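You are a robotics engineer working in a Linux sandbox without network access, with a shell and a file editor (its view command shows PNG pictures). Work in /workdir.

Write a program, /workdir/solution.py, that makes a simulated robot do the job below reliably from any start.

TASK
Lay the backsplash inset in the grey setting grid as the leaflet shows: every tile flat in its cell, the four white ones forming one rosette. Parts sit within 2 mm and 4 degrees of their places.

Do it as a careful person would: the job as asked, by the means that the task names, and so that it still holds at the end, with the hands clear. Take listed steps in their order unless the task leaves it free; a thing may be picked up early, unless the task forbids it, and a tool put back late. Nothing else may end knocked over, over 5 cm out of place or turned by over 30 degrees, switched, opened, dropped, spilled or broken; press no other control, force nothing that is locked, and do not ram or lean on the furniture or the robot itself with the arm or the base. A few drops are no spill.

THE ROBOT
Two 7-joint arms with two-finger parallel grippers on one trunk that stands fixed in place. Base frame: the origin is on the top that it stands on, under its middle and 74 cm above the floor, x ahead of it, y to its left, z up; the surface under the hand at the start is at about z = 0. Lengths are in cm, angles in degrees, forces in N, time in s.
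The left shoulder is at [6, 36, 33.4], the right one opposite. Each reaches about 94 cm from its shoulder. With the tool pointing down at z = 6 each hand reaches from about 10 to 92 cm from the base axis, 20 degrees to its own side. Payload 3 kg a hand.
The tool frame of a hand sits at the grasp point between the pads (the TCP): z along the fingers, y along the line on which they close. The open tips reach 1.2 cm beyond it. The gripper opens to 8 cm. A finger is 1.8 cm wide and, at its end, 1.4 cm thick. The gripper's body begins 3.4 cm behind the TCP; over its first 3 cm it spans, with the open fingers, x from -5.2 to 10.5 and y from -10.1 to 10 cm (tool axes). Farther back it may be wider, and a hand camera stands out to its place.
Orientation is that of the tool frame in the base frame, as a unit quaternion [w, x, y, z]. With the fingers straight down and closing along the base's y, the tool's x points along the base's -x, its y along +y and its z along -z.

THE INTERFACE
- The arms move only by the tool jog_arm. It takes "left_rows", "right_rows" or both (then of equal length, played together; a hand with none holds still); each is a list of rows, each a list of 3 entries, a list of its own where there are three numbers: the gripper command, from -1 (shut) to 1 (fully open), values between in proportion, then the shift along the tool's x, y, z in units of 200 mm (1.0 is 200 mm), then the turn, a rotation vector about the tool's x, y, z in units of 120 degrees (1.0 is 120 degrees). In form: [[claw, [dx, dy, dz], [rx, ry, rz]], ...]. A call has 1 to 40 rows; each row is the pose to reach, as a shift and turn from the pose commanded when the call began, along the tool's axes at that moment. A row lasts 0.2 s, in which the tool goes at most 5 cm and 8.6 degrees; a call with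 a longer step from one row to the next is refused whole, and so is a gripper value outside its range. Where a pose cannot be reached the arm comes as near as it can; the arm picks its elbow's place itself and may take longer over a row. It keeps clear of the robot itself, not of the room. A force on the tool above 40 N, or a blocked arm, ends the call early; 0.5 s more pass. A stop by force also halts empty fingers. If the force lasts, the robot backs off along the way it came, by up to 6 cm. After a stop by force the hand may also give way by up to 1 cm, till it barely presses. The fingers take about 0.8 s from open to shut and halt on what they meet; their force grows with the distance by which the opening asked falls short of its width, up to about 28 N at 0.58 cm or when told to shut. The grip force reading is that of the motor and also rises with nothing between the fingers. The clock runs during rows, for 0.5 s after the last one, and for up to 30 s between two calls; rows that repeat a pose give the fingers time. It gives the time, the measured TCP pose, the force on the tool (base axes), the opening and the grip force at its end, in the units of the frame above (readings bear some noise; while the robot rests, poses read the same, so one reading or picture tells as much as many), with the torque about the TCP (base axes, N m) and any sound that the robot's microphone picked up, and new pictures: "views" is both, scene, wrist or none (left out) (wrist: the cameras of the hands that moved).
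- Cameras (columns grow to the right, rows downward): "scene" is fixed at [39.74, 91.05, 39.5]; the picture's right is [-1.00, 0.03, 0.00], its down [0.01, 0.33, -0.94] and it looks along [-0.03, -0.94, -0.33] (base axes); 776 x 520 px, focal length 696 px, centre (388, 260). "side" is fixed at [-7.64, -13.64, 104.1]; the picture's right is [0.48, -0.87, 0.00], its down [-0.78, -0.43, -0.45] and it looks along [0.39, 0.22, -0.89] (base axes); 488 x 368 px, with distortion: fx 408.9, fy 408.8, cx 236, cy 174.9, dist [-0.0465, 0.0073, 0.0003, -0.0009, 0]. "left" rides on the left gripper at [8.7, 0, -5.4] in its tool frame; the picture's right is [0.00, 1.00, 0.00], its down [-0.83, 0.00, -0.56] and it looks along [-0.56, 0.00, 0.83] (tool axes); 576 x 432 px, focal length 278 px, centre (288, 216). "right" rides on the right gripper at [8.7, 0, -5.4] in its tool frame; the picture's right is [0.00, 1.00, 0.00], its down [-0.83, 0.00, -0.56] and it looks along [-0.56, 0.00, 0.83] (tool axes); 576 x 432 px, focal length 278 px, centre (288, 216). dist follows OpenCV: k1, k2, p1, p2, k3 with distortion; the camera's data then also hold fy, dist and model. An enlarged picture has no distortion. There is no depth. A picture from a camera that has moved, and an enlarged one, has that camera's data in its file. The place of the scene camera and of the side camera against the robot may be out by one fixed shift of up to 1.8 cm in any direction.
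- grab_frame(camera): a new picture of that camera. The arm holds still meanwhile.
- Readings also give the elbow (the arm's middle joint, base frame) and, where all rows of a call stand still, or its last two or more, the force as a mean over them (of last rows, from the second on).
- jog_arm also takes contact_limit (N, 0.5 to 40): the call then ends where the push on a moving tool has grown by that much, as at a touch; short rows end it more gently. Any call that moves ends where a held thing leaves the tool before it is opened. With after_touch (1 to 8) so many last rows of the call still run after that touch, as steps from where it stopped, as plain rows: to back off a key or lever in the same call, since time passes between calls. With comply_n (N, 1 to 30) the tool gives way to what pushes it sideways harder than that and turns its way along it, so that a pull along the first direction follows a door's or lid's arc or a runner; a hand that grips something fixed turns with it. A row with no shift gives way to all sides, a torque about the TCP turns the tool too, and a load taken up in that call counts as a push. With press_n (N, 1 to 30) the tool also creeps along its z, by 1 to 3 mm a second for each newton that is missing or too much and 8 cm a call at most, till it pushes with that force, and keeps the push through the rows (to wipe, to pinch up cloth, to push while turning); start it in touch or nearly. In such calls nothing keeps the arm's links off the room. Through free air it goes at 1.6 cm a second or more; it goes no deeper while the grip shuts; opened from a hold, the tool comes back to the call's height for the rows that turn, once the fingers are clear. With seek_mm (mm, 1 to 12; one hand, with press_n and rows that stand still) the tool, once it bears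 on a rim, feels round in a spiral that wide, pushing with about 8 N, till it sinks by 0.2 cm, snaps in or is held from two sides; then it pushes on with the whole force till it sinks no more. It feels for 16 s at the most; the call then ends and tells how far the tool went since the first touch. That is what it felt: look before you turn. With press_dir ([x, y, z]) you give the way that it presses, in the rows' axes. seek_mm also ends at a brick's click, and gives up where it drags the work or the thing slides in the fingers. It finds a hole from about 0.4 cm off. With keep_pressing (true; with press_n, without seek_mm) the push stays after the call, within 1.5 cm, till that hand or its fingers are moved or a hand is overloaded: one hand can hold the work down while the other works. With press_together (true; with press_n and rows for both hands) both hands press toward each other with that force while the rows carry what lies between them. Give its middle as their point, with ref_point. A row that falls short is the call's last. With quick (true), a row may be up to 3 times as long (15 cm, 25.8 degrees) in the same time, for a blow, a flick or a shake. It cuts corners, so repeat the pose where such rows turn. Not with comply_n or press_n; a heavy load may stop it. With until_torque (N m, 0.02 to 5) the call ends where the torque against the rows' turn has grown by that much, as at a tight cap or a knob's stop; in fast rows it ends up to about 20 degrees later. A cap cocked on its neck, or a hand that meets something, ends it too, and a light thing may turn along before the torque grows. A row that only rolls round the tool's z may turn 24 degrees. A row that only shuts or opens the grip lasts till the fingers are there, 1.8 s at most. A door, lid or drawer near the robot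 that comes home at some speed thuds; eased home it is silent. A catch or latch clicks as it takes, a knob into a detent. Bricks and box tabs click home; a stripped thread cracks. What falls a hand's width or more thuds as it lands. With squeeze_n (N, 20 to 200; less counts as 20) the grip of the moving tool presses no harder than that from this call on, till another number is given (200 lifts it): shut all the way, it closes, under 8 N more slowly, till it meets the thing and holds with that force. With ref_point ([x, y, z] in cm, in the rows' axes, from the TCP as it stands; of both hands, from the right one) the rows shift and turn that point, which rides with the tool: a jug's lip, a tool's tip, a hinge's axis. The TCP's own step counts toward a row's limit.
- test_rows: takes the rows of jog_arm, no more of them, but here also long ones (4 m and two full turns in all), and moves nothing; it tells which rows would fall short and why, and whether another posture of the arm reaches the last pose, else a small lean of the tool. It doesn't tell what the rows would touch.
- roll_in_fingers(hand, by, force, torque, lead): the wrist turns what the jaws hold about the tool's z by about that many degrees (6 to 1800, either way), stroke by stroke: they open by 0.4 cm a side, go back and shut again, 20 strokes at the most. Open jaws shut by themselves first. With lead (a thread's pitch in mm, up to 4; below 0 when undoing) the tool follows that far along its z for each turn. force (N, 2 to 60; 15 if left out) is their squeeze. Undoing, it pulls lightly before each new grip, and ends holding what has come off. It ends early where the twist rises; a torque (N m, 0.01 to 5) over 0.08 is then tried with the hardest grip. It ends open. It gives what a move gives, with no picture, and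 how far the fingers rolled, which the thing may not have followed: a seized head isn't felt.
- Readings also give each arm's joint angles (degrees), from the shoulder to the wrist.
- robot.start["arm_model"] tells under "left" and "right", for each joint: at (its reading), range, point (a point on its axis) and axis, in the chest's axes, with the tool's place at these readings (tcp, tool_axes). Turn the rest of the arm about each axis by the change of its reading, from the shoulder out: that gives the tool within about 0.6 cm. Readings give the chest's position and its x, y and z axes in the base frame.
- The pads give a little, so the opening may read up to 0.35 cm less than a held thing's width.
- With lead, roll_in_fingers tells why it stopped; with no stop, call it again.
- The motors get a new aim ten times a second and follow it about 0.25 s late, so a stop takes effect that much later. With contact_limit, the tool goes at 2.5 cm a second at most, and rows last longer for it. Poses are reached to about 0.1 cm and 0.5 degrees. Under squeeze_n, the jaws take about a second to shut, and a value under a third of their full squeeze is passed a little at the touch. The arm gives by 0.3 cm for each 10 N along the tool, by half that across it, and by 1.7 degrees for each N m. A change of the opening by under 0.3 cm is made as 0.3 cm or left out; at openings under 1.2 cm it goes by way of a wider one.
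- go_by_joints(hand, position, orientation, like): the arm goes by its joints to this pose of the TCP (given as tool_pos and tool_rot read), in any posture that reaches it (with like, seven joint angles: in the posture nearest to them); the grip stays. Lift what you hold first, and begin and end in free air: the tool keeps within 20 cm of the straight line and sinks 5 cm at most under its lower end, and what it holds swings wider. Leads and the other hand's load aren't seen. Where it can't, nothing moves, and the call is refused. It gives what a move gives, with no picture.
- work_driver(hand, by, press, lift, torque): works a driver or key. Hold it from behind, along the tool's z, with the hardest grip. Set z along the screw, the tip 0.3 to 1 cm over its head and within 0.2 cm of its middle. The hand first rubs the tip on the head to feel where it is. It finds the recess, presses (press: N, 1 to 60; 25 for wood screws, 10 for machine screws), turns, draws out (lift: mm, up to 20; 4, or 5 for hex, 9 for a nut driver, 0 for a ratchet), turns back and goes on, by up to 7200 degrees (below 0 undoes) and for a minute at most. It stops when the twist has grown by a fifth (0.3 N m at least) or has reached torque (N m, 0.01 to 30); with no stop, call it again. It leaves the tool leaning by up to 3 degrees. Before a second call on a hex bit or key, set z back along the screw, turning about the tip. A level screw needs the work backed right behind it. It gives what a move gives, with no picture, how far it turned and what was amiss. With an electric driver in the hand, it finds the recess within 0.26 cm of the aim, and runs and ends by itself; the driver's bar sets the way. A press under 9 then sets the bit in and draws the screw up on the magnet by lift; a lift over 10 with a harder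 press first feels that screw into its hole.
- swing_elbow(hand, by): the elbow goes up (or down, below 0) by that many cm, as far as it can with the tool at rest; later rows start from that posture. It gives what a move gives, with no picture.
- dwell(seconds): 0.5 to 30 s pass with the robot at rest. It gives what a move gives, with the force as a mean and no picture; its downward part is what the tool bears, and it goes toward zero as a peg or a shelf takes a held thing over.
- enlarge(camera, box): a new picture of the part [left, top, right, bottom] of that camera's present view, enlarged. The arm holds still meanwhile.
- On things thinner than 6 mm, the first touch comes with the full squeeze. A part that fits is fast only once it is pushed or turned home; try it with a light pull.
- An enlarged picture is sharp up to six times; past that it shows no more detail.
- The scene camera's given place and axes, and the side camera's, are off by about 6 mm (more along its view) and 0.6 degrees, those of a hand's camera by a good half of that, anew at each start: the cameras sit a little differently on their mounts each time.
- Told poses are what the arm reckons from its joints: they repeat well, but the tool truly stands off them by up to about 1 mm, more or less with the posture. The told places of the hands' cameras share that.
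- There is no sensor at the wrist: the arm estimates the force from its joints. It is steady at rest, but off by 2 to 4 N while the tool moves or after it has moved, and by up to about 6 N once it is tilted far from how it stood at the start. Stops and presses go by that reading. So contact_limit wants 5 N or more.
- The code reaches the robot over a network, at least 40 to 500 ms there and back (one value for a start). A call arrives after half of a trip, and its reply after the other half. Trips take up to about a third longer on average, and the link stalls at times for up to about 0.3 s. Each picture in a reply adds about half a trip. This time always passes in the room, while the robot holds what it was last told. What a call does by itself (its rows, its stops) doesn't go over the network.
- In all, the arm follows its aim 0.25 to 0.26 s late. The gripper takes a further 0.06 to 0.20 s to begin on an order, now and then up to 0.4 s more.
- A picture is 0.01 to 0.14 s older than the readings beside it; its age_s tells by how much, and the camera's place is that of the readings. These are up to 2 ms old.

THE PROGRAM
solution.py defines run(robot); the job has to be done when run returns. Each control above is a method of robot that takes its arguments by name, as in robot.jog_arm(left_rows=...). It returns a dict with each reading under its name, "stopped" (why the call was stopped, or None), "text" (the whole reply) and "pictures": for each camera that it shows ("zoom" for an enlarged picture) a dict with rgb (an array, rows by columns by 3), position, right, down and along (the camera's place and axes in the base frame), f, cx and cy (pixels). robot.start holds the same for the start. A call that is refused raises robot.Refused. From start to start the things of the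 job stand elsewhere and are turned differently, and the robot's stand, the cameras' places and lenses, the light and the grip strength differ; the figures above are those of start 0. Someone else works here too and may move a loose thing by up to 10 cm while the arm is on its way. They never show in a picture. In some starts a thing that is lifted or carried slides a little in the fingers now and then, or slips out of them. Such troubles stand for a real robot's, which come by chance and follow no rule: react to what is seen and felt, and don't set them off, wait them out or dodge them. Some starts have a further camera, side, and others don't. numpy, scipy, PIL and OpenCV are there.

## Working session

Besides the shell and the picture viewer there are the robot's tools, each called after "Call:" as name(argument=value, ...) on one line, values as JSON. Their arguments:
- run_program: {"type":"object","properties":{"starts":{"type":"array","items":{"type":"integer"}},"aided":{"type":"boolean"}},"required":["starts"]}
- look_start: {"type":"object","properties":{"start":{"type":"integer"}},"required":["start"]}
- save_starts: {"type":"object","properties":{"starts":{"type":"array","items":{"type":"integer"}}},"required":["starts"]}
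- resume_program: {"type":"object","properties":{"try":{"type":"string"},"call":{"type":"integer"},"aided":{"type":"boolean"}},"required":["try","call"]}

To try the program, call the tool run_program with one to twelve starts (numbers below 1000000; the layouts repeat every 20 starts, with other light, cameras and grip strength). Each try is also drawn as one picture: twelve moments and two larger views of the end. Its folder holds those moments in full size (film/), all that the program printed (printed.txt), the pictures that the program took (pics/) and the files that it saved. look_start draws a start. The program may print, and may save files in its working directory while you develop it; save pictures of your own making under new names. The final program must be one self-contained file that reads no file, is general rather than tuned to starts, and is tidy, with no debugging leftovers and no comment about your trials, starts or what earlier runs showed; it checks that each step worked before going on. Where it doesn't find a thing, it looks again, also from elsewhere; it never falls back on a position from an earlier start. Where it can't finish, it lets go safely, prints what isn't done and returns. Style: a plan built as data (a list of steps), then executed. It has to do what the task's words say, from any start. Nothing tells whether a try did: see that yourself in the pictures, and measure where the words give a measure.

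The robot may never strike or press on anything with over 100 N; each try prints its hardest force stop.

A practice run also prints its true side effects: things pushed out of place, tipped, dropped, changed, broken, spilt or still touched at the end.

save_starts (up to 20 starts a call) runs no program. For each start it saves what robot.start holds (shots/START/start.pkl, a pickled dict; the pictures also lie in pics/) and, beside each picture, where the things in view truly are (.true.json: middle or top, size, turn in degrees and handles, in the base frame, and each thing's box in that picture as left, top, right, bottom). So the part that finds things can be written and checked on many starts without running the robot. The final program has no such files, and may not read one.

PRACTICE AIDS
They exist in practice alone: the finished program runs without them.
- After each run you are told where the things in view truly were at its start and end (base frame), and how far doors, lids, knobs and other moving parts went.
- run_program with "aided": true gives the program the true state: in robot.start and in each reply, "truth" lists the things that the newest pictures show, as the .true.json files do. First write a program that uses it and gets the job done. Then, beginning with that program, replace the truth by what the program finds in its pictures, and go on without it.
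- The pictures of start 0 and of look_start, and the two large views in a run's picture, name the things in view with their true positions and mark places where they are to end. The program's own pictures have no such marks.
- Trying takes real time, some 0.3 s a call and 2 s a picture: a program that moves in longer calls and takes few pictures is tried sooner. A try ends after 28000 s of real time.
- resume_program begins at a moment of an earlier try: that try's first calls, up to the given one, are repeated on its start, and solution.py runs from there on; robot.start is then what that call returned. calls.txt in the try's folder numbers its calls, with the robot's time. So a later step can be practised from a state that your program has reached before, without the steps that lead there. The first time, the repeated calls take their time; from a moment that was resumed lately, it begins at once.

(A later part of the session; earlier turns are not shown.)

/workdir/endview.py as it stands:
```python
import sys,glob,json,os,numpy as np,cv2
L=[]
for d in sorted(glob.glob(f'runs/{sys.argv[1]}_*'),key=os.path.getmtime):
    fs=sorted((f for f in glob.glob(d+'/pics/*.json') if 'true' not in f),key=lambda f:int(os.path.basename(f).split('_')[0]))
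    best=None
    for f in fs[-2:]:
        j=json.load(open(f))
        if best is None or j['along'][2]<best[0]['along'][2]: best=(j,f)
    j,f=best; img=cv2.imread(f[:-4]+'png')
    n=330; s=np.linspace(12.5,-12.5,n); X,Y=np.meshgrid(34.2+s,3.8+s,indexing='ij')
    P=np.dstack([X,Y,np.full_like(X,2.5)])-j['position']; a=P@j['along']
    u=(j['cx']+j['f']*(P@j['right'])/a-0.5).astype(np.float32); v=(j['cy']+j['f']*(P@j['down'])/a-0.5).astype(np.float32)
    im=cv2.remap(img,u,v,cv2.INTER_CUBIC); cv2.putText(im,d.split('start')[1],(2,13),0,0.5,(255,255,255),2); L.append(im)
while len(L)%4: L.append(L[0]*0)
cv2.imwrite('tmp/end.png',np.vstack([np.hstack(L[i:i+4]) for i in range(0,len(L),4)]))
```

Call:
run_program(starts=[110,111,112,113,114,115,116,117,118,119])

```text
start 110: the program ran to its end; ended at 954 s after 629 calls; force stops 0; side effects: none; picture: runs/039_start110/film.png
truly, at the start (base frame, cm): rosette tile middle [12.1, 12.9, 0.5], turned -9.0 degrees; blue border tile middle [24.5, -12.0, 0.5], turned 14.0 degrees; yellow border tile middle [16.1, -5.7, 0.5], turned 8.0 degrees; red corner tile middle [17.2, 37.9, 0.5], turned -100.0 degrees; green pencil trim middle [42.4, 30.3, 0.8], turned -91.0 degrees; rosette tile middle [19.3, 30.4, 0.5], turned -107.0 degrees; blue border tile middle [19.2, -19.4, 0.5], turned 6.0 degrees; yellow border tile middle [19.6, -24.7, 0.5], turned 25.0 degrees; red corner tile middle [27.7, 35.1, 0.5], turned -93.0 degrees; green pencil trim middle [47.6, 27.1, 0.8], turned -85.0 degrees; rosette tile middle [24.5, 22.0, 0.5], turned 158.0 degrees; blue border tile middle [30.9, -17.0, 0.5], turned 4.0 degrees; yellow border tile middle [33.5, -12.4, 0.5], turned 6.0 degrees; red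 corner tile middle [37.9, 38.2, 0.5], turned -106.0 degrees; green pencil trim middle [41.4, -25.0, 0.8], turned -93.0 degrees; rosette tile middle [34.0, 30.1, 0.5], turned -121.0 degrees
truly, at the end (base frame, cm): rosette tile middle [31.7, 1.2, 2.0], turned -90.0 degrees; blue border tile middle [36.7, 10.3, 2.0], turned 0.0 degrees; yellow border tile middle [27.7, 1.2, 2.0], turned 90.0 degrees; red corner tile middle [40.7, -2.7, 2.0], turned -90.0 degrees; green pencil trim middle [33.3, 12.6, 2.3], turned 0.0 degrees; rosette tile middle [36.8, 1.2, 2.0], turned 0.0 degrees; blue border tile middle [27.6, 6.3, 2.0], turned -90.0 degrees; yellow border tile middle [40.7, 6.4, 2.0], turned 89.0 degrees; red corner tile middle [27.7, -2.7, 2.0], turned -90.0 degrees; green pencil trim middle [25.4, 3.0, 2.3], turned -90.0 degrees; rosette tile middle [36.8, 6.4, 2.0], turned 90.0 degrees; blue border tile middle [40.7, 1.3, 2.0], turned 90.0 degrees; yellow border tile middle [31.6, 10.3, 2.0], turned 0.0 degrees; red corner tile middle [40.7, 10.4, 2.0], turned -180.0 degrees; green pencil trim middle [43.0, 4.7, 2.3], turned -90.0 degrees; rosette tile middle [31.6, 6.4, 2.0], turned 180.0 degrees
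While trying to lay blue 3: the left arm stopped: stopped in row 14 (left hand): the held thing left the tool; the commanded pose is now the measured one.
While trying to lay yellow 2: the left arm stopped: stopped in row 2 (left hand): the held thing left the tool; the commanded pose is now the measured one.
While trying to lay yellow 3: the fingers closed to 0.0 cm on the yellow part.
The inset is laid.

start 111: the program ran to its end; ended at 1117 s after 596 calls; force stops 0; side effects: none; picture: runs/039_start111/film.png
truly, at the start (base frame, cm): rosette tile middle [19.8, 17.9, 0.5], turned 31.0 degrees; blue border tile middle [17.4, -10.6, 0.5], turned -19.0 degrees; yellow border tile middle [24.8, -18.6, 0.5], turned -8.0 degrees; red corner tile middle [10.5, 24.5, 0.5], turned -112.0 degrees; green pencil trim middle [43.8, 27.2, 0.8], turned -88.0 degrees; rosette tile middle [16.7, 29.1, 0.5], turned -108.0 degrees; blue border tile middle [12.6, -17.0, 0.5], turned 30.0 degrees; yellow border tile middle [22.5, -27.9, 0.5], turned 10.0 degrees; red corner tile middle [31.7, 31.0, 0.5], turned -90.0 degrees; green pencil trim middle [47.2, 26.4, 0.8], turned -90.0 degrees; rosette tile middle [31.8, 21.5, 0.5], turned -158.0 degrees; blue border tile middle [32.5, -18.8, 0.5], turned 2.0 degrees; yellow border tile middle [29.9, -11.0, 0.5], turned 3.0 degrees; red corner tile middle [40.8, 39.0, 0.5], turned -94.0 degrees; green pencil trim middle [38.6, -22.3, 0.8], turned -96.0 degrees; rosette tile middle [23.9, 30.6, 0.5], turned -95.0 degrees
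truly, at the end (base frame, cm): rosette tile middle [36.8, 6.4, 2.0], turned 90.0 degrees; blue border tile middle [36.7, 10.3, 2.0], turned 0.0 degrees; yellow border tile middle [31.6, 10.3, 2.0], turned 0.0 degrees; red corner tile middle [40.7, -2.7, 2.0], turned 179.0 degrees; green pencil trim middle [25.4, 3.0, 2.3], turned -90.0 degrees; rosette tile middle [36.8, 1.3, 2.0], turned 0.0 degrees; blue border tile middle [27.7, 6.3, 2.0], turned -90.0 degrees; yellow border tile middle [40.7, 6.3, 2.0], turned 90.0 degrees; red corner tile middle [27.6, -2.7, 2.0], turned -90.0 degrees; green pencil trim middle [35.1, -5.0, 2.3], turned -180.0 degrees; rosette tile middle [31.7, 6.4, 2.0], turned 180.0 degrees; blue border tile middle [40.7, 1.2, 2.0], turned 90.0 degrees; yellow border tile middle [36.8, -2.7, 2.0], turned 0.0 degrees; red corner tile middle [40.7, 10.3, 2.0], turned 180.0 degrees; green pencil trim middle [33.3, 12.6, 2.3], turned 0.0 degrees; rosette tile middle [31.6, 1.3, 2.0], turned -90.0 degrees
While trying to lay rosette 3: the fingers closed to 0.0 cm on the rosette part.
While trying to lay blue 1: the right arm stopped: stopped in row 4 (right hand): the held thing left the tool; the commanded pose is now the measured one.
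The inset is laid.

start 112: the program ran to its end; ended at 782 s after 548 calls; force stops 0; side effects: none; picture: runs/039_start112/film.png
truly, at the start (base frame, cm): rosette tile middle [16.2, 14.8, 0.5], turned 25.0 degrees; blue border tile middle [14.0, -4.6, 0.5], turned -15.0 degrees; yellow border tile middle [22.9, -15.3, 0.5], turned 13.0 degrees; red corner tile middle [20.8, 37.2, 0.5], turned -116.0 degrees; green pencil trim middle [43.2, 31.0, 0.8], turned -87.0 degrees; rosette tile middle [10.4, 24.3, 0.5], turned -79.0 degrees; blue border tile middle [16.9, -21.6, 0.5], turned -5.0 degrees; yellow border tile middle [23.0, -27.9, 0.5], turned -24.0 degrees; red corner tile middle [21.1, 27.6, 0.5], turned -131.0 degrees; green pencil trim middle [48.8, 29.3, 0.8], turned -89.0 degrees; rosette tile middle [26.4, 21.4, 0.5], turned 169.0 degrees; blue border tile middle [41.1, -11.6, 0.5], turned -4.0 degrees; yellow border tile middle [31.2, -17.3, 0.5], turned -16.0 degrees; red corner tile middle [25.5, 32.9, 0.5], turned -94.0 degrees; green pencil trim middle [40.8, -26.1, 0.8], turned -83.0 degrees; rosette tile middle [37.2, 29.7, 0.5], turned -71.0 degrees
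truly, at the end (base frame, cm): rosette tile middle [31.6, 1.2, 2.0], turned -90.0 degrees; blue border tile middle [31.7, -2.7, 2.0], turned 0.0 degrees; yellow border tile middle [27.7, 1.2, 2.0], turned 90.0 degrees; red corner tile middle [40.7, -2.7, 2.0], turned -180.0 degrees; green pencil trim middle [33.3, 12.5, 2.3], turned 0.0 degrees; rosette tile middle [36.7, 1.2, 2.0], turned 0.0 degrees; blue border tile middle [27.6, 6.4, 2.0], turned -90.0 degrees; yellow border tile middle [36.8, -2.7, 2.0], turned 0.0 degrees; red corner tile middle [27.6, 10.3, 2.0], turned 180.0 degrees; green pencil trim middle [25.4, 2.9, 2.3], turned -90.0 degrees; rosette tile middle [36.7, 6.4, 2.0], turned 90.0 degrees; blue border tile middle [40.7, 1.2, 2.0], turned 90.0 degrees; yellow border tile middle [31.7, 10.3, 2.0], turned 0.0 degrees; red corner tile middle [27.7, -2.7, 2.0], turned -180.0 degrees; green pencil trim middle [43.0, 4.7, 2.3], turned -90.0 degrees; rosette tile middle [31.6, 6.3, 2.0], turned 180.0 degrees
The inset is laid.

start 113: the program ran to its end; ended at 790 s after 588 calls; force stops 0; side effects: none; picture: runs/039_start113/film.png
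truly, at the start (base frame, cm): rosette tile middle [16.8, 16.4, 0.5], turned -22.0 degrees; blue border tile middle [11.6, -2.4, 0.5], turned 7.0 degrees; yellow border tile middle [12.4, -15.9, 0.5], turned -39.0 degrees; red corner tile middle [13.1, 26.1, 0.5], turned -94.0 degrees; green pencil trim middle [43.4, 26.2, 0.8], turned -95.0 degrees; rosette tile middle [21.1, 25.2, 0.5], turned -114.0 degrees; blue border tile middle [20.9, -22.2, 0.5], turned 14.0 degrees; yellow border tile middle [15.9, -27.7, 0.5], turned 7.0 degrees; red corner tile middle [24.3, 38.2, 0.5], turned -110.0 degrees; green pencil trim middle [48.4, 30.2, 0.8], turned -88.0 degrees; rosette tile middle [29.8, 21.8, 0.5], turned 172.0 degrees; blue border tile middle [28.6, -17.6, 0.5], turned -21.0 degrees; yellow border tile middle [22.8, -11.5, 0.5], turned 1.0 degrees; red corner tile middle [38.0, 37.7, 0.5], turned -86.0 degrees; green pencil trim middle [40.3, -24.0, 0.8], turned -86.0 degrees; rosette tile middle [32.1, 30.7, 0.5], turned -109.0 degrees
truly, at the end (base frame, cm): rosette tile middle [31.6, 6.4, 2.0], turned -180.0 degrees; blue border tile middle [31.6, -2.7, 2.0], turned 0.0 degrees; yellow border tile middle [31.6, 10.3, 2.0], turned 1.0 degrees; red corner tile middle [40.8, -2.7, 2.0], turned 180.0 degrees; green pencil trim middle [25.4, 2.9, 2.3], turned -90.0 degrees; rosette tile middle [36.8, 1.2, 2.0], turned 0.0 degrees; blue border tile middle [27.6, 6.3, 2.0], turned 90.0 degrees; yellow border tile middle [36.8, -2.7, 2.0], turned 0.0 degrees; red corner tile middle [27.7, -2.8, 2.0], turned -180.0 degrees; green pencil trim middle [35.1, -5.0, 2.3], turned -180.0 degrees; rosette tile middle [36.8, 6.4, 2.0], turned 90.0 degrees; blue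 border tile middle [40.7, 1.2, 2.0], turned -90.0 degrees; yellow border tile middle [27.7, 1.2, 2.0], turned -90.0 degrees; red corner tile middle [27.6, 10.3, 2.0], turned -90.0 degrees; green pencil trim middle [33.3, 12.6, 2.3], turned 0.0 degrees; rosette tile middle [31.6, 1.3, 2.0], turned -90.0 degrees
While trying to lay rosette 1: the rosette part is not where it was seen.
The inset is laid.

start 114: the program ran to its end; ended at 783 s after 588 calls; force stops 0; side effects: none; picture: runs/039_start114/film.png
truly, at the start (base frame, cm): rosette tile middle [17.4, 22.0, 0.5], turned 22.0 degrees; blue border tile middle [15.9, 0.5, 0.5], turned 4.0 degrees; yellow border tile middle [16.7, -8.2, 0.5], turned -26.0 degrees; red corner tile middle [25.6, 30.2, 0.5], turned -86.0 degrees; green pencil trim middle [42.5, 28.8, 0.8], turned -94.0 degrees; rosette tile middle [17.3, 31.3, 0.5], turned -87.0 degrees; blue border tile middle [25.4, -21.2, 0.5], turned 7.0 degrees; yellow border tile middle [16.6, -24.2, 0.5], turned 34.0 degrees; red corner tile middle [37.5, 29.9, 0.5], turned -109.0 degrees; green pencil trim middle [48.4, 29.6, 0.8], turned -90.0 degrees; rosette tile middle [25.0, 22.2, 0.5], turned 166.0 degrees; blue border tile middle [35.2, -17.5, 0.5], turned -17.0 degrees; yellow border tile middle [32.0, -12.7, 0.5], turned -2.0 degrees; red corner tile middle [31.2, 29.6, 0.5], turned -101.0 degrees; green pencil trim middle [41.4, -19.5, 0.8], turned -97.0 degrees; rosette tile middle [32.1, 22.3, 0.5], turned -94.0 degrees
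truly, at the end (base frame, cm): rosette tile middle [31.6, 1.2, 2.0], turned -90.0 degrees; blue border tile middle [31.7, -2.7, 2.0], turned 0.0 degrees; yellow border tile middle [27.7, 1.2, 2.0], turned 90.0 degrees; red corner tile middle [40.7, -2.7, 2.0], turned -180.0 degrees; green pencil trim middle [25.4, 2.9, 2.3], turned -90.0 degrees; rosette tile middle [36.8, 1.2, 2.0], turned -1.0 degrees; blue border tile middle [36.8, 10.3, 2.0], turned 0.0 degrees; yellow border tile middle [36.8, -2.7, 2.0], turned 0.0 degrees; red corner tile middle [27.7, -2.7, 2.0], turned -90.0 degrees; green pencil trim middle [35.0, -5.0, 2.3], turned -180.0 degrees; rosette tile middle [36.8, 6.3, 2.0], turned 90.0 degrees; blue border tile middle [40.7, 1.2, 2.0], turned 89.0 degrees; yellow border tile middle [31.6, 10.4, 2.0], turned 0.0 degrees; red corner tile middle [27.7, 10.3, 2.0], turned -90.0 degrees; green pencil trim middle [43.0, 4.7, 2.3], turned -90.0 degrees; rosette tile middle [31.6, 6.4, 2.0], turned 180.0 degrees
While trying to lay blue 2: the blue part is not where it was seen.
The inset is laid.

start 115: the program ran to its end; ended at 780 s after 569 calls; force stops 0; side effects: none; picture: runs/039_start115/film.png
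truly, at the start (base frame, cm): rosette tile middle [20.2, 18.9, 0.5], turned 27.0 degrees; blue border tile middle [22.2, -12.5, 0.5], turned 16.0 degrees; yellow border tile middle [17.3, -18.0, 0.5], turned -19.0 degrees; red corner tile middle [17.9, 37.1, 0.5], turned -73.0 degrees; green pencil trim middle [44.0, 27.9, 0.8], turned -95.0 degrees; rosette tile middle [20.7, 29.0, 0.5], turned -101.0 degrees; blue border tile middle [16.4, -25.3, 0.5], turned 24.0 degrees; yellow border tile middle [23.7, -28.8, 0.5], turned -4.0 degrees; red corner tile middle [29.8, 37.7, 0.5], turned -80.0 degrees; green pencil trim middle [48.0, 28.8, 0.8], turned -90.0 degrees; rosette tile middle [28.9, 21.4, 0.5], turned 162.0 degrees; blue border tile middle [31.7, -18.1, 0.5], turned -3.0 degrees; yellow border tile middle [30.4, -12.1, 0.5], turned -17.0 degrees; red corner tile middle [39.2, 30.3, 0.5], turned -121.0 degrees; green pencil trim middle [41.6, -25.6, 0.8], turned -91.0 degrees; rosette tile middle [32.5, 29.1, 0.5], turned -82.0 degrees
truly, at the end (base frame, cm): rosette tile middle [31.7, 1.2, 2.0], turned -90.0 degrees; blue border tile middle [27.6, 6.3, 2.0], turned -90.0 degrees; yellow border tile middle [36.8, -2.7, 2.0], turned 1.0 degrees; red corner tile middle [40.7, -2.7, 2.0], turned -90.0 degrees; green pencil trim middle [25.5, 3.0, 2.3], turned -90.0 degrees; rosette tile middle [36.7, 1.3, 2.0], turned 0.0 degrees; blue border tile middle [31.7, -2.7, 2.0], turned 0.0 degrees; yellow border tile middle [27.7, 1.2, 2.0], turned 90.0 degrees; red corner tile middle [27.7, -2.7, 2.0], turned -90.0 degrees; green pencil trim middle [35.1, -5.0, 2.3], turned 0.0 degrees; rosette tile middle [36.8, 6.4, 2.0], turned 90.0 degrees; blue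 border tile middle [40.7, 1.2, 2.0], turned 90.0 degrees; yellow border tile middle [31.6, 10.4, 2.0], turned 0.0 degrees; red corner tile middle [27.7, 10.3, 2.0], turned 180.0 degrees; green pencil trim middle [43.0, 4.7, 2.3], turned -90.0 degrees; rosette tile middle [31.6, 6.4, 2.0], turned 180.0 degrees
The inset is laid.

start 116: the program ran to its end; ended at 898 s after 597 calls; force stops 0; side effects: none; picture: runs/039_start116/film.png
truly, at the start (base frame, cm): rosette tile middle [18.8, 19.1, 0.5], turned 18.0 degrees; blue border tile middle [14.3, -0.3, 0.5], turned -29.0 degrees; yellow border tile middle [25.6, -12.0, 0.5], turned -14.0 degrees; red corner tile middle [9.4, 24.8, 0.5], turned -56.0 degrees; green pencil trim middle [42.6, 29.4, 0.8], turned -89.0 degrees; rosette tile middle [17.4, 30.6, 0.5], turned -77.0 degrees; blue border tile middle [23.9, -21.2, 0.5], turned 26.0 degrees; yellow border tile middle [17.0, -25.9, 0.5], turned -38.0 degrees; red corner tile middle [35.6, 32.3, 0.5], turned -83.0 degrees; green pencil trim middle [47.6, 26.7, 0.8], turned -90.0 degrees; rosette tile middle [31.0, 22.9, 0.5], turned 174.0 degrees; blue border tile middle [32.9, -18.3, 0.5], turned 2.0 degrees; yellow border tile middle [32.6, -12.1, 0.5], turned -14.0 degrees; red corner tile middle [27.1, 38.2, 0.5], turned -108.0 degrees; green pencil trim middle [40.3, -22.3, 0.8], turned -80.0 degrees; rosette tile middle [26.0, 29.9, 0.5], turned -77.0 degrees
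truly, at the end (base frame, cm): rosette tile middle [31.7, 1.3, 2.0], turned -90.0 degrees; blue border tile middle [31.6, -2.7, 2.0], turned 1.0 degrees; yellow border tile middle [31.6, 10.3, 2.0], turned 0.0 degrees; red corner tile middle [40.8, -2.7, 2.0], turned 0.0 degrees; green pencil trim middle [25.4, 3.0, 2.3], turned -90.0 degrees; rosette tile middle [36.8, 1.2, 2.0], turned -1.0 degrees; blue border tile middle [36.8, 10.3, 2.0], turned 0.0 degrees; yellow border tile middle [36.8, -2.7, 2.0], turned 0.0 degrees; red corner tile middle [27.7, 10.3, 2.0], turned -90.0 degrees; green pencil trim middle [35.1, -5.0, 2.3], turned 180.0 degrees; rosette tile middle [36.8, 6.4, 2.0], turned 90.0 degrees; blue border tile middle [40.8, 1.2, 2.0], turned 90.0 degrees; yellow border tile middle [27.7, 1.2, 2.0], turned -90.0 degrees; red corner tile middle [27.6, -2.7, 2.0], turned -180.0 degrees; green pencil trim middle [33.3, 12.6, 2.3], turned 0.0 degrees; rosette tile middle [31.7, 6.4, 2.0], turned 180.0 degrees
While trying to lay trim 1: the trim part does not lie flat in its cell.
The inset is laid.

start 117: the program ran to its end; ended at 1065 s after 597 calls; force stops 1, the hardest at 40 N; side effects: none; picture: runs/039_start117/film.png
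truly, at the start (base frame, cm): rosette tile middle [17.3, 13.6, 0.5], turned -2.0 degrees; blue border tile middle [17.6, -5.8, 0.5], turned 18.0 degrees; yellow border tile middle [14.2, -15.9, 0.5], turned 11.0 degrees; red corner tile middle [17.6, 37.6, 0.5], turned -123.0 degrees; green pencil trim middle [43.8, 28.8, 0.8], turned -90.0 degrees; rosette tile middle [21.6, 27.0, 0.5], turned -109.0 degrees; blue border tile middle [25.1, -15.4, 0.5], turned 14.0 degrees; yellow border tile middle [15.4, -27.5, 0.5], turned -35.0 degrees; red corner tile middle [28.1, 32.3, 0.5], turned -59.0 degrees; green pencil trim middle [52.1, 31.4, 0.8], turned -98.0 degrees; rosette tile middle [32.8, 20.7, 0.5], turned 179.0 degrees; blue border tile middle [33.2, -17.6, 0.5], turned 2.0 degrees; yellow border tile middle [33.3, -12.5, 0.5], turned -16.0 degrees; red corner tile middle [26.9, 38.6, 0.5], turned -85.0 degrees; green pencil trim middle [40.5, -19.8, 0.8], turned -84.0 degrees; rosette tile middle [36.3, 30.6, 0.5], turned -71.0 degrees
truly, at the end (base frame, cm): rosette tile middle [36.8, 6.4, 2.0], turned 90.0 degrees; blue border tile middle [36.8, 10.4, 2.0], turned 0.0 degrees; yellow border tile middle [40.8, 6.4, 2.0], turned 90.0 degrees; red corner tile middle [40.7, -2.7, 2.0], turned 180.0 degrees; green pencil trim middle [25.4, 2.9, 2.3], turned -90.0 degrees; rosette tile middle [36.8, 1.2, 2.0], turned 0.0 degrees; blue border tile middle [27.6, 6.3, 2.0], turned -90.0 degrees; yellow border tile middle [36.8, -2.7, 2.0], turned 0.0 degrees; red corner tile middle [27.7, 10.3, 2.0], turned -90.0 degrees; green pencil trim middle [35.1, -4.9, 2.3], turned 180.0 degrees; rosette tile middle [31.6, 6.4, 2.0], turned -180.0 degrees; blue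 border tile middle [40.7, 1.2, 2.0], turned 90.0 degrees; yellow border tile middle [31.6, 10.3, 2.0], turned 0.0 degrees; red corner tile middle [27.7, -2.7, 2.0], turned -180.0 degrees; green pencil trim middle [33.4, 12.6, 2.3], turned 0.0 degrees; rosette tile middle [31.6, 1.2, 2.0], turned -90.0 degrees
While trying to lay trim 2: the trim part does not lie flat in its cell.
The inset is laid.

start 118: the program ran to its end; ended at 843 s after 598 calls; force stops 0; side effects: none; picture: runs/039_start118/film.png
truly, at the start (base frame, cm): rosette tile middle [22.4, 20.7, 0.5], turned -21.0 degrees; blue border tile middle [20.6, -12.0, 0.5], turned -16.0 degrees; yellow border tile middle [20.6, -17.7, 0.5], turned -12.0 degrees; red corner tile middle [21.3, 38.4, 0.5], turned -104.0 degrees; green pencil trim middle [43.1, 26.8, 0.8], turned -99.0 degrees; rosette tile middle [16.7, 28.9, 0.5], turned -107.0 degrees; blue border tile middle [17.5, -22.9, 0.5], turned 5.0 degrees; yellow border tile middle [26.5, -34.3, 0.5], turned -9.0 degrees; red corner tile middle [35.1, 31.1, 0.5], turned -83.0 degrees; green pencil trim middle [48.0, 29.2, 0.8], turned -90.0 degrees; rosette tile middle [32.1, 21.5, 0.5], turned -168.0 degrees; blue border tile middle [30.5, -19.2, 0.5], turned -1.0 degrees; yellow border tile middle [28.9, -11.7, 0.5], turned -8.0 degrees; red corner tile middle [36.0, 37.1, 0.5], turned -55.0 degrees; green pencil trim middle [39.6, -19.4, 0.8], turned -84.0 degrees; rosette tile middle [29.7, 29.7, 0.5], turned -88.0 degrees
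truly, at the end (base frame, cm): rosette tile middle [31.7, 6.4, 2.0], turned 180.0 degrees; blue border tile middle [36.8, 10.3, 2.0], turned 0.0 degrees; yellow border tile middle [27.6, 1.2, 2.0], turned 90.0 degrees; red corner tile middle [40.7, -2.7, 2.0], turned 179.0 degrees; green pencil trim middle [43.0, 4.7, 2.3], turned -90.0 degrees; rosette tile middle [36.8, 1.2, 2.0], turned -1.0 degrees; blue border tile middle [31.6, -2.8, 2.0], turned 0.0 degrees; yellow border tile middle [36.8, -2.7, 2.0], turned 0.0 degrees; red corner tile middle [27.7, 10.3, 2.0], turned -90.0 degrees; green pencil trim middle [35.1, -5.0, 2.3], turned 180.0 degrees; rosette tile middle [36.8, 6.4, 2.0], turned 90.0 degrees; blue border tile middle [27.6, 6.3, 2.0], turned -90.0 degrees; yellow border tile middle [31.6, 10.3, 2.0], turned 0.0 degrees; red corner tile middle [27.7, -2.7, 2.0], turned 180.0 degrees; green pencil trim middle [33.3, 12.6, 2.3], turned 0.0 degrees; rosette tile middle [31.6, 1.2, 2.0], turned -90.0 degrees
The inset is laid.

start 119: the program ran to its end; ended at 769 s after 566 calls; force stops 0; side effects: none; picture: runs/039_start119/film.png
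truly, at the start (base frame, cm): rosette tile middle [14.6, 20.5, 0.5], turned -24.0 degrees; blue border tile middle [19.6, -12.0, 0.5], turned 10.0 degrees; yellow border tile middle [12.7, -13.4, 0.5], turned 24.0 degrees; red corner tile middle [23.3, 37.5, 0.5], turned -81.0 degrees; green pencil trim middle [42.0, 27.6, 0.8], turned -90.0 degrees; rosette tile middle [19.1, 31.4, 0.5], turned -95.0 degrees; blue border tile middle [17.4, -21.0, 0.5], turned 29.0 degrees; yellow border tile middle [29.4, -34.3, 0.5], turned 2.0 degrees; red corner tile middle [29.1, 36.9, 0.5], turned -99.0 degrees; green pencil trim middle [48.2, 29.3, 0.8], turned -86.0 degrees; rosette tile middle [27.0, 20.8, 0.5], turned 172.0 degrees; blue border tile middle [34.0, -18.2, 0.5], turned -7.0 degrees; yellow border tile middle [29.0, -12.5, 0.5], turned -4.0 degrees; red corner tile middle [37.3, 29.0, 0.5], turned -56.0 degrees; green pencil trim middle [41.1, -21.1, 0.8], turned -90.0 degrees; rosette tile middle [30.8, 29.6, 0.5], turned -96.0 degrees
truly, at the end (base frame, cm): rosette tile middle [31.6, 6.4, 2.0], turned 180.0 degrees; blue border tile middle [36.8, 10.3, 2.0], turned 0.0 degrees; yellow border tile middle [36.7, -2.7, 2.0], turned 180.0 degrees; red corner tile middle [27.7, -2.8, 2.0], turned 180.0 degrees; green pencil trim middle [43.0, 4.7, 2.3], turned -90.0 degrees; rosette tile middle [36.7, 1.2, 2.0], turned 0.0 degrees; blue border tile middle [27.7, 6.3, 2.0], turned 90.0 degrees; yellow border tile middle [27.7, 1.2, 2.0], turned -90.0 degrees; red corner tile middle [40.7, -2.7, 2.0], turned -92.0 degrees; green pencil trim middle [25.4, 2.9, 2.3], turned -90.0 degrees; rosette tile middle [36.8, 6.4, 2.0], turned 90.0 degrees; blue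 border tile middle [40.7, 1.2, 2.0], turned 90.0 degrees; yellow border tile middle [31.6, 10.4, 2.0], turned 0.0 degrees; red corner tile middle [27.7, 10.3, 2.0], turned -90.0 degrees; green pencil trim middle [33.3, 12.6, 2.3], turned -180.0 degrees; rosette tile middle [31.6, 1.3, 2.0], turned -90.0 degrees
While trying to lay trim 2: the right arm stopped: stopped in row 7 (right hand): the held thing left the tool; the commanded pose is now the measured one.
The inset is laid.
```

```bash
cd /workdir && python3 endview.py 039 && md5sum solution.py runs/039_start117/solution.py && tail -5 runs/039_start117/calls.txt | cut -c1-300 && head -3 runs/039_start117/calls.txt | cut -c1-300
```

```text
c4c523f3482705c36e3d4be9331a586a  solution.py
c4c523f3482705c36e3d4be9331a586a  runs/039_start117/solution.py
593 1052.0 s jog_arm
594 1053.4 s test_rows
595 1057.9 s jog_arm
596 1063.2 s go_by_joints
597 1064.5 s jog_arm
1 2.6 s jog_arm
2 4.5 s go_by_joints
3 5.6 s jog_arm
```

View /workdir/tmp/end.png

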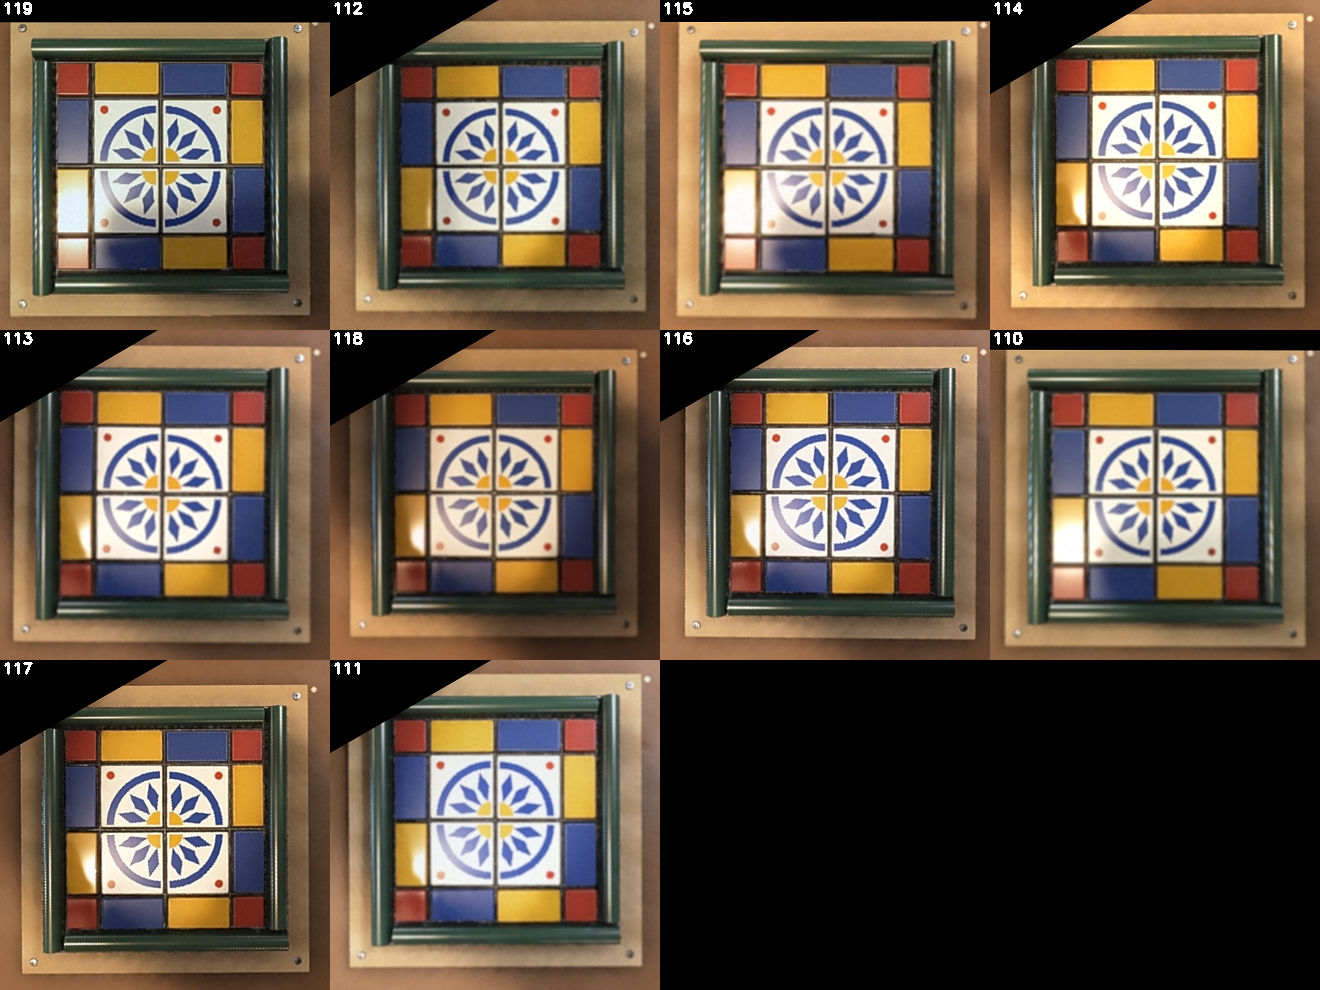

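```bash
cd /workdir && cat hooks.py build.sh lg.sh; ls src; wc -l src/*; ls runs/039_start117/pics | head -5; ls runs/039_start117/pics | wc -l; cat runs/039_start117/pics/$(ls runs/039_start117/pics | grep json | head -1)
```

```text
# ---- development hooks
import pickle, inspect, time
np.set_printoptions(precision=3, suppress=True, linewidth=200)
_N = [0]; _JOB = [None]; _LOG = open('log.txt', 'w')
def log(*a): print(*a, file=_LOG, flush=True)
_init = Job.__init__
def _jinit(self, robot): _init(self, robot); _JOB[0] = self
Job.__init__ = _jinit
def _save(arm, v, label):
    j = _JOB[0]; _N[0] += 1
    pic = dict(rgb=v.rgb.astype(np.uint8), f=v.f, cx=v.centre[0], cy=v.centre[1], position=v.told[:3, 3], right=v.told[:3, 0], down=v.told[:3, 1],
               along=v.told[:3, 2], opening=v.opening, tcp=v.tool[:3, 3], mount=arm.mount, grid=arm.grid, hand=arm.hand, step=_STEP[0], point=_PT[0], t=arm.reading['t'], arms={h: (a.mount, a.grid) for h, a in j.arms.items()},
               truth=arm.reading.get('truth'), held=j.held and (j.held.part.kind, j.held.hold, j.held.part.frame),
               parts=[(p.kind, p.frame, p.laid, p.rolled) for p in j.table.parts], leaflet=j.table.leaflet)
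    pickle.dump(pic, open(f'v{_N[0]:03d}_{label}.pkl', 'wb')); log(f'  pic {_N[0]} {label}')
_look = Arm.look
def _alook(self):
    v = _look(self); st = inspect.stack()
    _save(self, v, next(s.function for s in st[1:] if s.function not in ('close_views', 'w', '<listcomp>', '<genexpr>'))); return v
Arm.look = _alook
_play = Arm.play
def _aplay(self, poses, **o):
    r = _play(self, poses, **o)
    if r or o.get('contact_limit') or o.get('press_n') or 'sound' in self.reading['text'] or 'thud' in self.reading['text']:
        log(f"  play t={self.reading['t']} {inspect.stack()[2].function} goal {poses[-1][:3,3]} at {self.tool[:3,3]} F {self.read('ft_force')} op {self.read('opening')} q {np.round(self.read('joint angles')).astype(int).tolist()} stop: {r}")
    for l in self.reading['text'].split('\n'):
        if l and not l.startswith(('stops so far','t:','left_','right_','chest','pic','stopped')) and 'camera' not in l and 'joints allow' not in l: log('    text', l[:200])
    return r
Arm.play = _aplay
_reaches = Arm.reaches
def _areaches(self, goals):
    r = _reaches(self, goals)
    if not r:
        poses = self.path(goals); keep = np.unique(np.round(np.linspace(len(poses) - 1, 0, 40)).astype(int))
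        try: t = self.robot.test_rows(**self.rows([poses[i] for i in keep]))['text']
        except self.robot.Refused as e: t = str(e)
        log('  unreachable', self.hand, [(g[:3, 3].round().tolist(), round(wrist_twist(self.hand, g)), round(arm_span(self.hand, g))) for g in goals], len(keep), t[:300].replace('\n', ' | '))
    return r
Arm.reaches = _areaches
_fit = fit_part
def fit_part(part, views, *a, **k):
    kind, frame = part.kind, part.frame
    f, s = _fit(part, views, *a, **k); d = inverse(frame) @ f
    who = inspect.stack()[1].function
    if who == 'fit_held': who = inspect.stack()[2].function
    if who not in ('face_up', 'toppled', 'still_there'): log(f'  fit {who} {kind} at {f[:3,3]} d {d[:3,3]} rot {Rotation.from_matrix(d[:3,:3]).as_rotvec(degrees=True)} share {s:.2f}')
    return f, s
_STEP = [None]; _PT = [None]
def _trace(name):
    f = getattr(Job, name)
    def w(self, *a, **k):
        if name == 'lay': _STEP[0] = a
        t = max(arm.reading['t'] for arm in self.arms.values())
        def show(x):
            if isinstance(x, Grasp): return f'{x.hand} {x.part.kind} {x.part.frame[:3,3]} yaw {tool_yaw(x.tool):.0f} hold {x.hold[:3,3]} tilt {180-tilt_of(x.hold):.0f} w {x.width} op {x.opening:.1f}'
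            if isinstance(x, Part): return f'{x.kind} {x.frame[:3,3]}'
            if isinstance(x, Push): return f'{x.hand} rake {bool(x.rake)} {x.start[:3,3]} -> {x.finish[:3,3]} result {x.result[:2,3]}'
            if isinstance(x, np.ndarray) and x.shape == (4, 4): return f'{x[:3,3]} yaw {yaw_of(x):.1f} tilt {tilt_of(x):.1f}'
            return str(x)[:60].replace('\n', ' ')
        log(f'{t:.0f}s {name}', *map(show, a))
        if name == 'search': _PT[0] = a[0]
        try:
            r = f(self, *a, **k)
            if name in ('touch', 'sound'): log(f'  {name} gives {r:.2f}')
            return r
        except Trouble as e: log(f'  TROUBLE in {name}: {e}'); raise
        finally:
            if name in ('take_stock', 'search'): log('  parts', [(p.kind[:3], p.frame[:3, 3].round(1).tolist()) for p in self.table.loose()]); log('  astray', [(p.kind[:3], p.frame[:3, 3].round(1).tolist(), round(yaw_of(p.frame)), round(tilt_of(p.frame)), p.rolled) for p in self.table.parts if p.astray], 'missing', {k: self.table.missing(k) for k in SIZE if self.table.missing(k)})
    setattr(Job, name, w)
for _n in ('lay', 'pick', 'put', 'shift', 'slide', 'stroke', 'recover', 'take_stock', 'look_round', 'get_bearings', 'rescue', 'inspect', 'set_aside', 'search', 'touch', 'turn_over', 'stand_up', 'sound', 'tip_over'):
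    if hasattr(Job, _n): _trace(_n)

_assume = Arm.assume
def _aassume(self, goal, posture):
    q = np.round(self.read('joint angles')).astype(int).tolist(); t = self.reading['t']
    _assume(self, goal, posture)
    log(f"  assume {self.hand} {q} -> {np.round(self.read('joint angles')).astype(int).tolist()} t={self.reading['t']}")
Arm.assume = _aassume
_move = Arm.move
def _amove(self, *goals, **k):
    try: _move(self, *goals, **k)
    except Trouble as e:
        log(f"  MISS {self.hand} goal {goals[-1][:3,3]} by {(self.tool-goals[-1])[:3,3]} {angle_between(self.tool, goals[-1]):.1f} deg F {self.read('ft_force')} op {self.read('opening')} q {np.round(self.read('joint angles')).astype(int).tolist()}"); raise
Arm.move = _amove

def tilt_of(frame):
    return np.degrees(np.arccos(np.clip(frame[2, 2], -1, 1)))
#!/bin/bash
cd /workdir; cat src/*.py "$@" > solution.py; python3 -c "import ast;ast.parse(open('solution.py').read())"; python3 -m pyflakes solution.py 2>/dev/null; wc -l solution.py
#!/bin/bash
# compact log
grep -v -e '^  pic' -e 'joints allow' -e 'head pan' -e unreachable -e '  parts' -e 'play.*stop: None' runs/$1/log.txt | sed -E 's/ +/ /g; s/\[ /[/g; s/([0-9]\.[0-9][0-9])[0-9]/\1/g; s/ rot \[-?0\. -?0\./ rot [/; s/; the commanded.*//' | cut -c1-${2:-170}
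a_base.py
b_grid.py
c_parts.py
d_leaflet.py
e_arm.py
f_table.py
g_plan.py
h_job.py
  263 src/a_base.py
   90 src/b_grid.py
  246 src/c_parts.py
   32 src/d_leaflet.py
  130 src/e_arm.py
  198 src/f_table.py
  230 src/g_plan.py
  564 src/h_job.py
 1753 total
000_left.json
000_left.png
000_right.json
000_right.png
000_scene.json
182
{"position": [45.51, 39.63, 32.17], "right": [0.0001, 1.0, -0.0004], "down": [0.8279, 0.0001, 0.5609], "along": [0.5609, -0.0003, -0.8279], "f": 278.5, "cx": 288.0, "cy": 216.0, "age_s": 0.015}
```

```bash
cd /workdir; grep -n "stopped" solution.py
```

```text
702:        """Send the poses as rows.  Returns why the arm stopped early, if it did."""
706:            if self.reading["stopped"]:
709:                return self.reading["stopped"]
716:            stopped = self.play(self.path(goals, step))
717:            if stopped:
718:                raise Trouble(f"the {self.hand} arm stopped: {stopped}")
730:            self.aim = self.tool if self.reading["stopped"] else goal
736:        stopped = self.play(self.path([goal], step), contact_limit=limit)
737:        if stopped and "line" in stopped:
739:        return bool(stopped)
```

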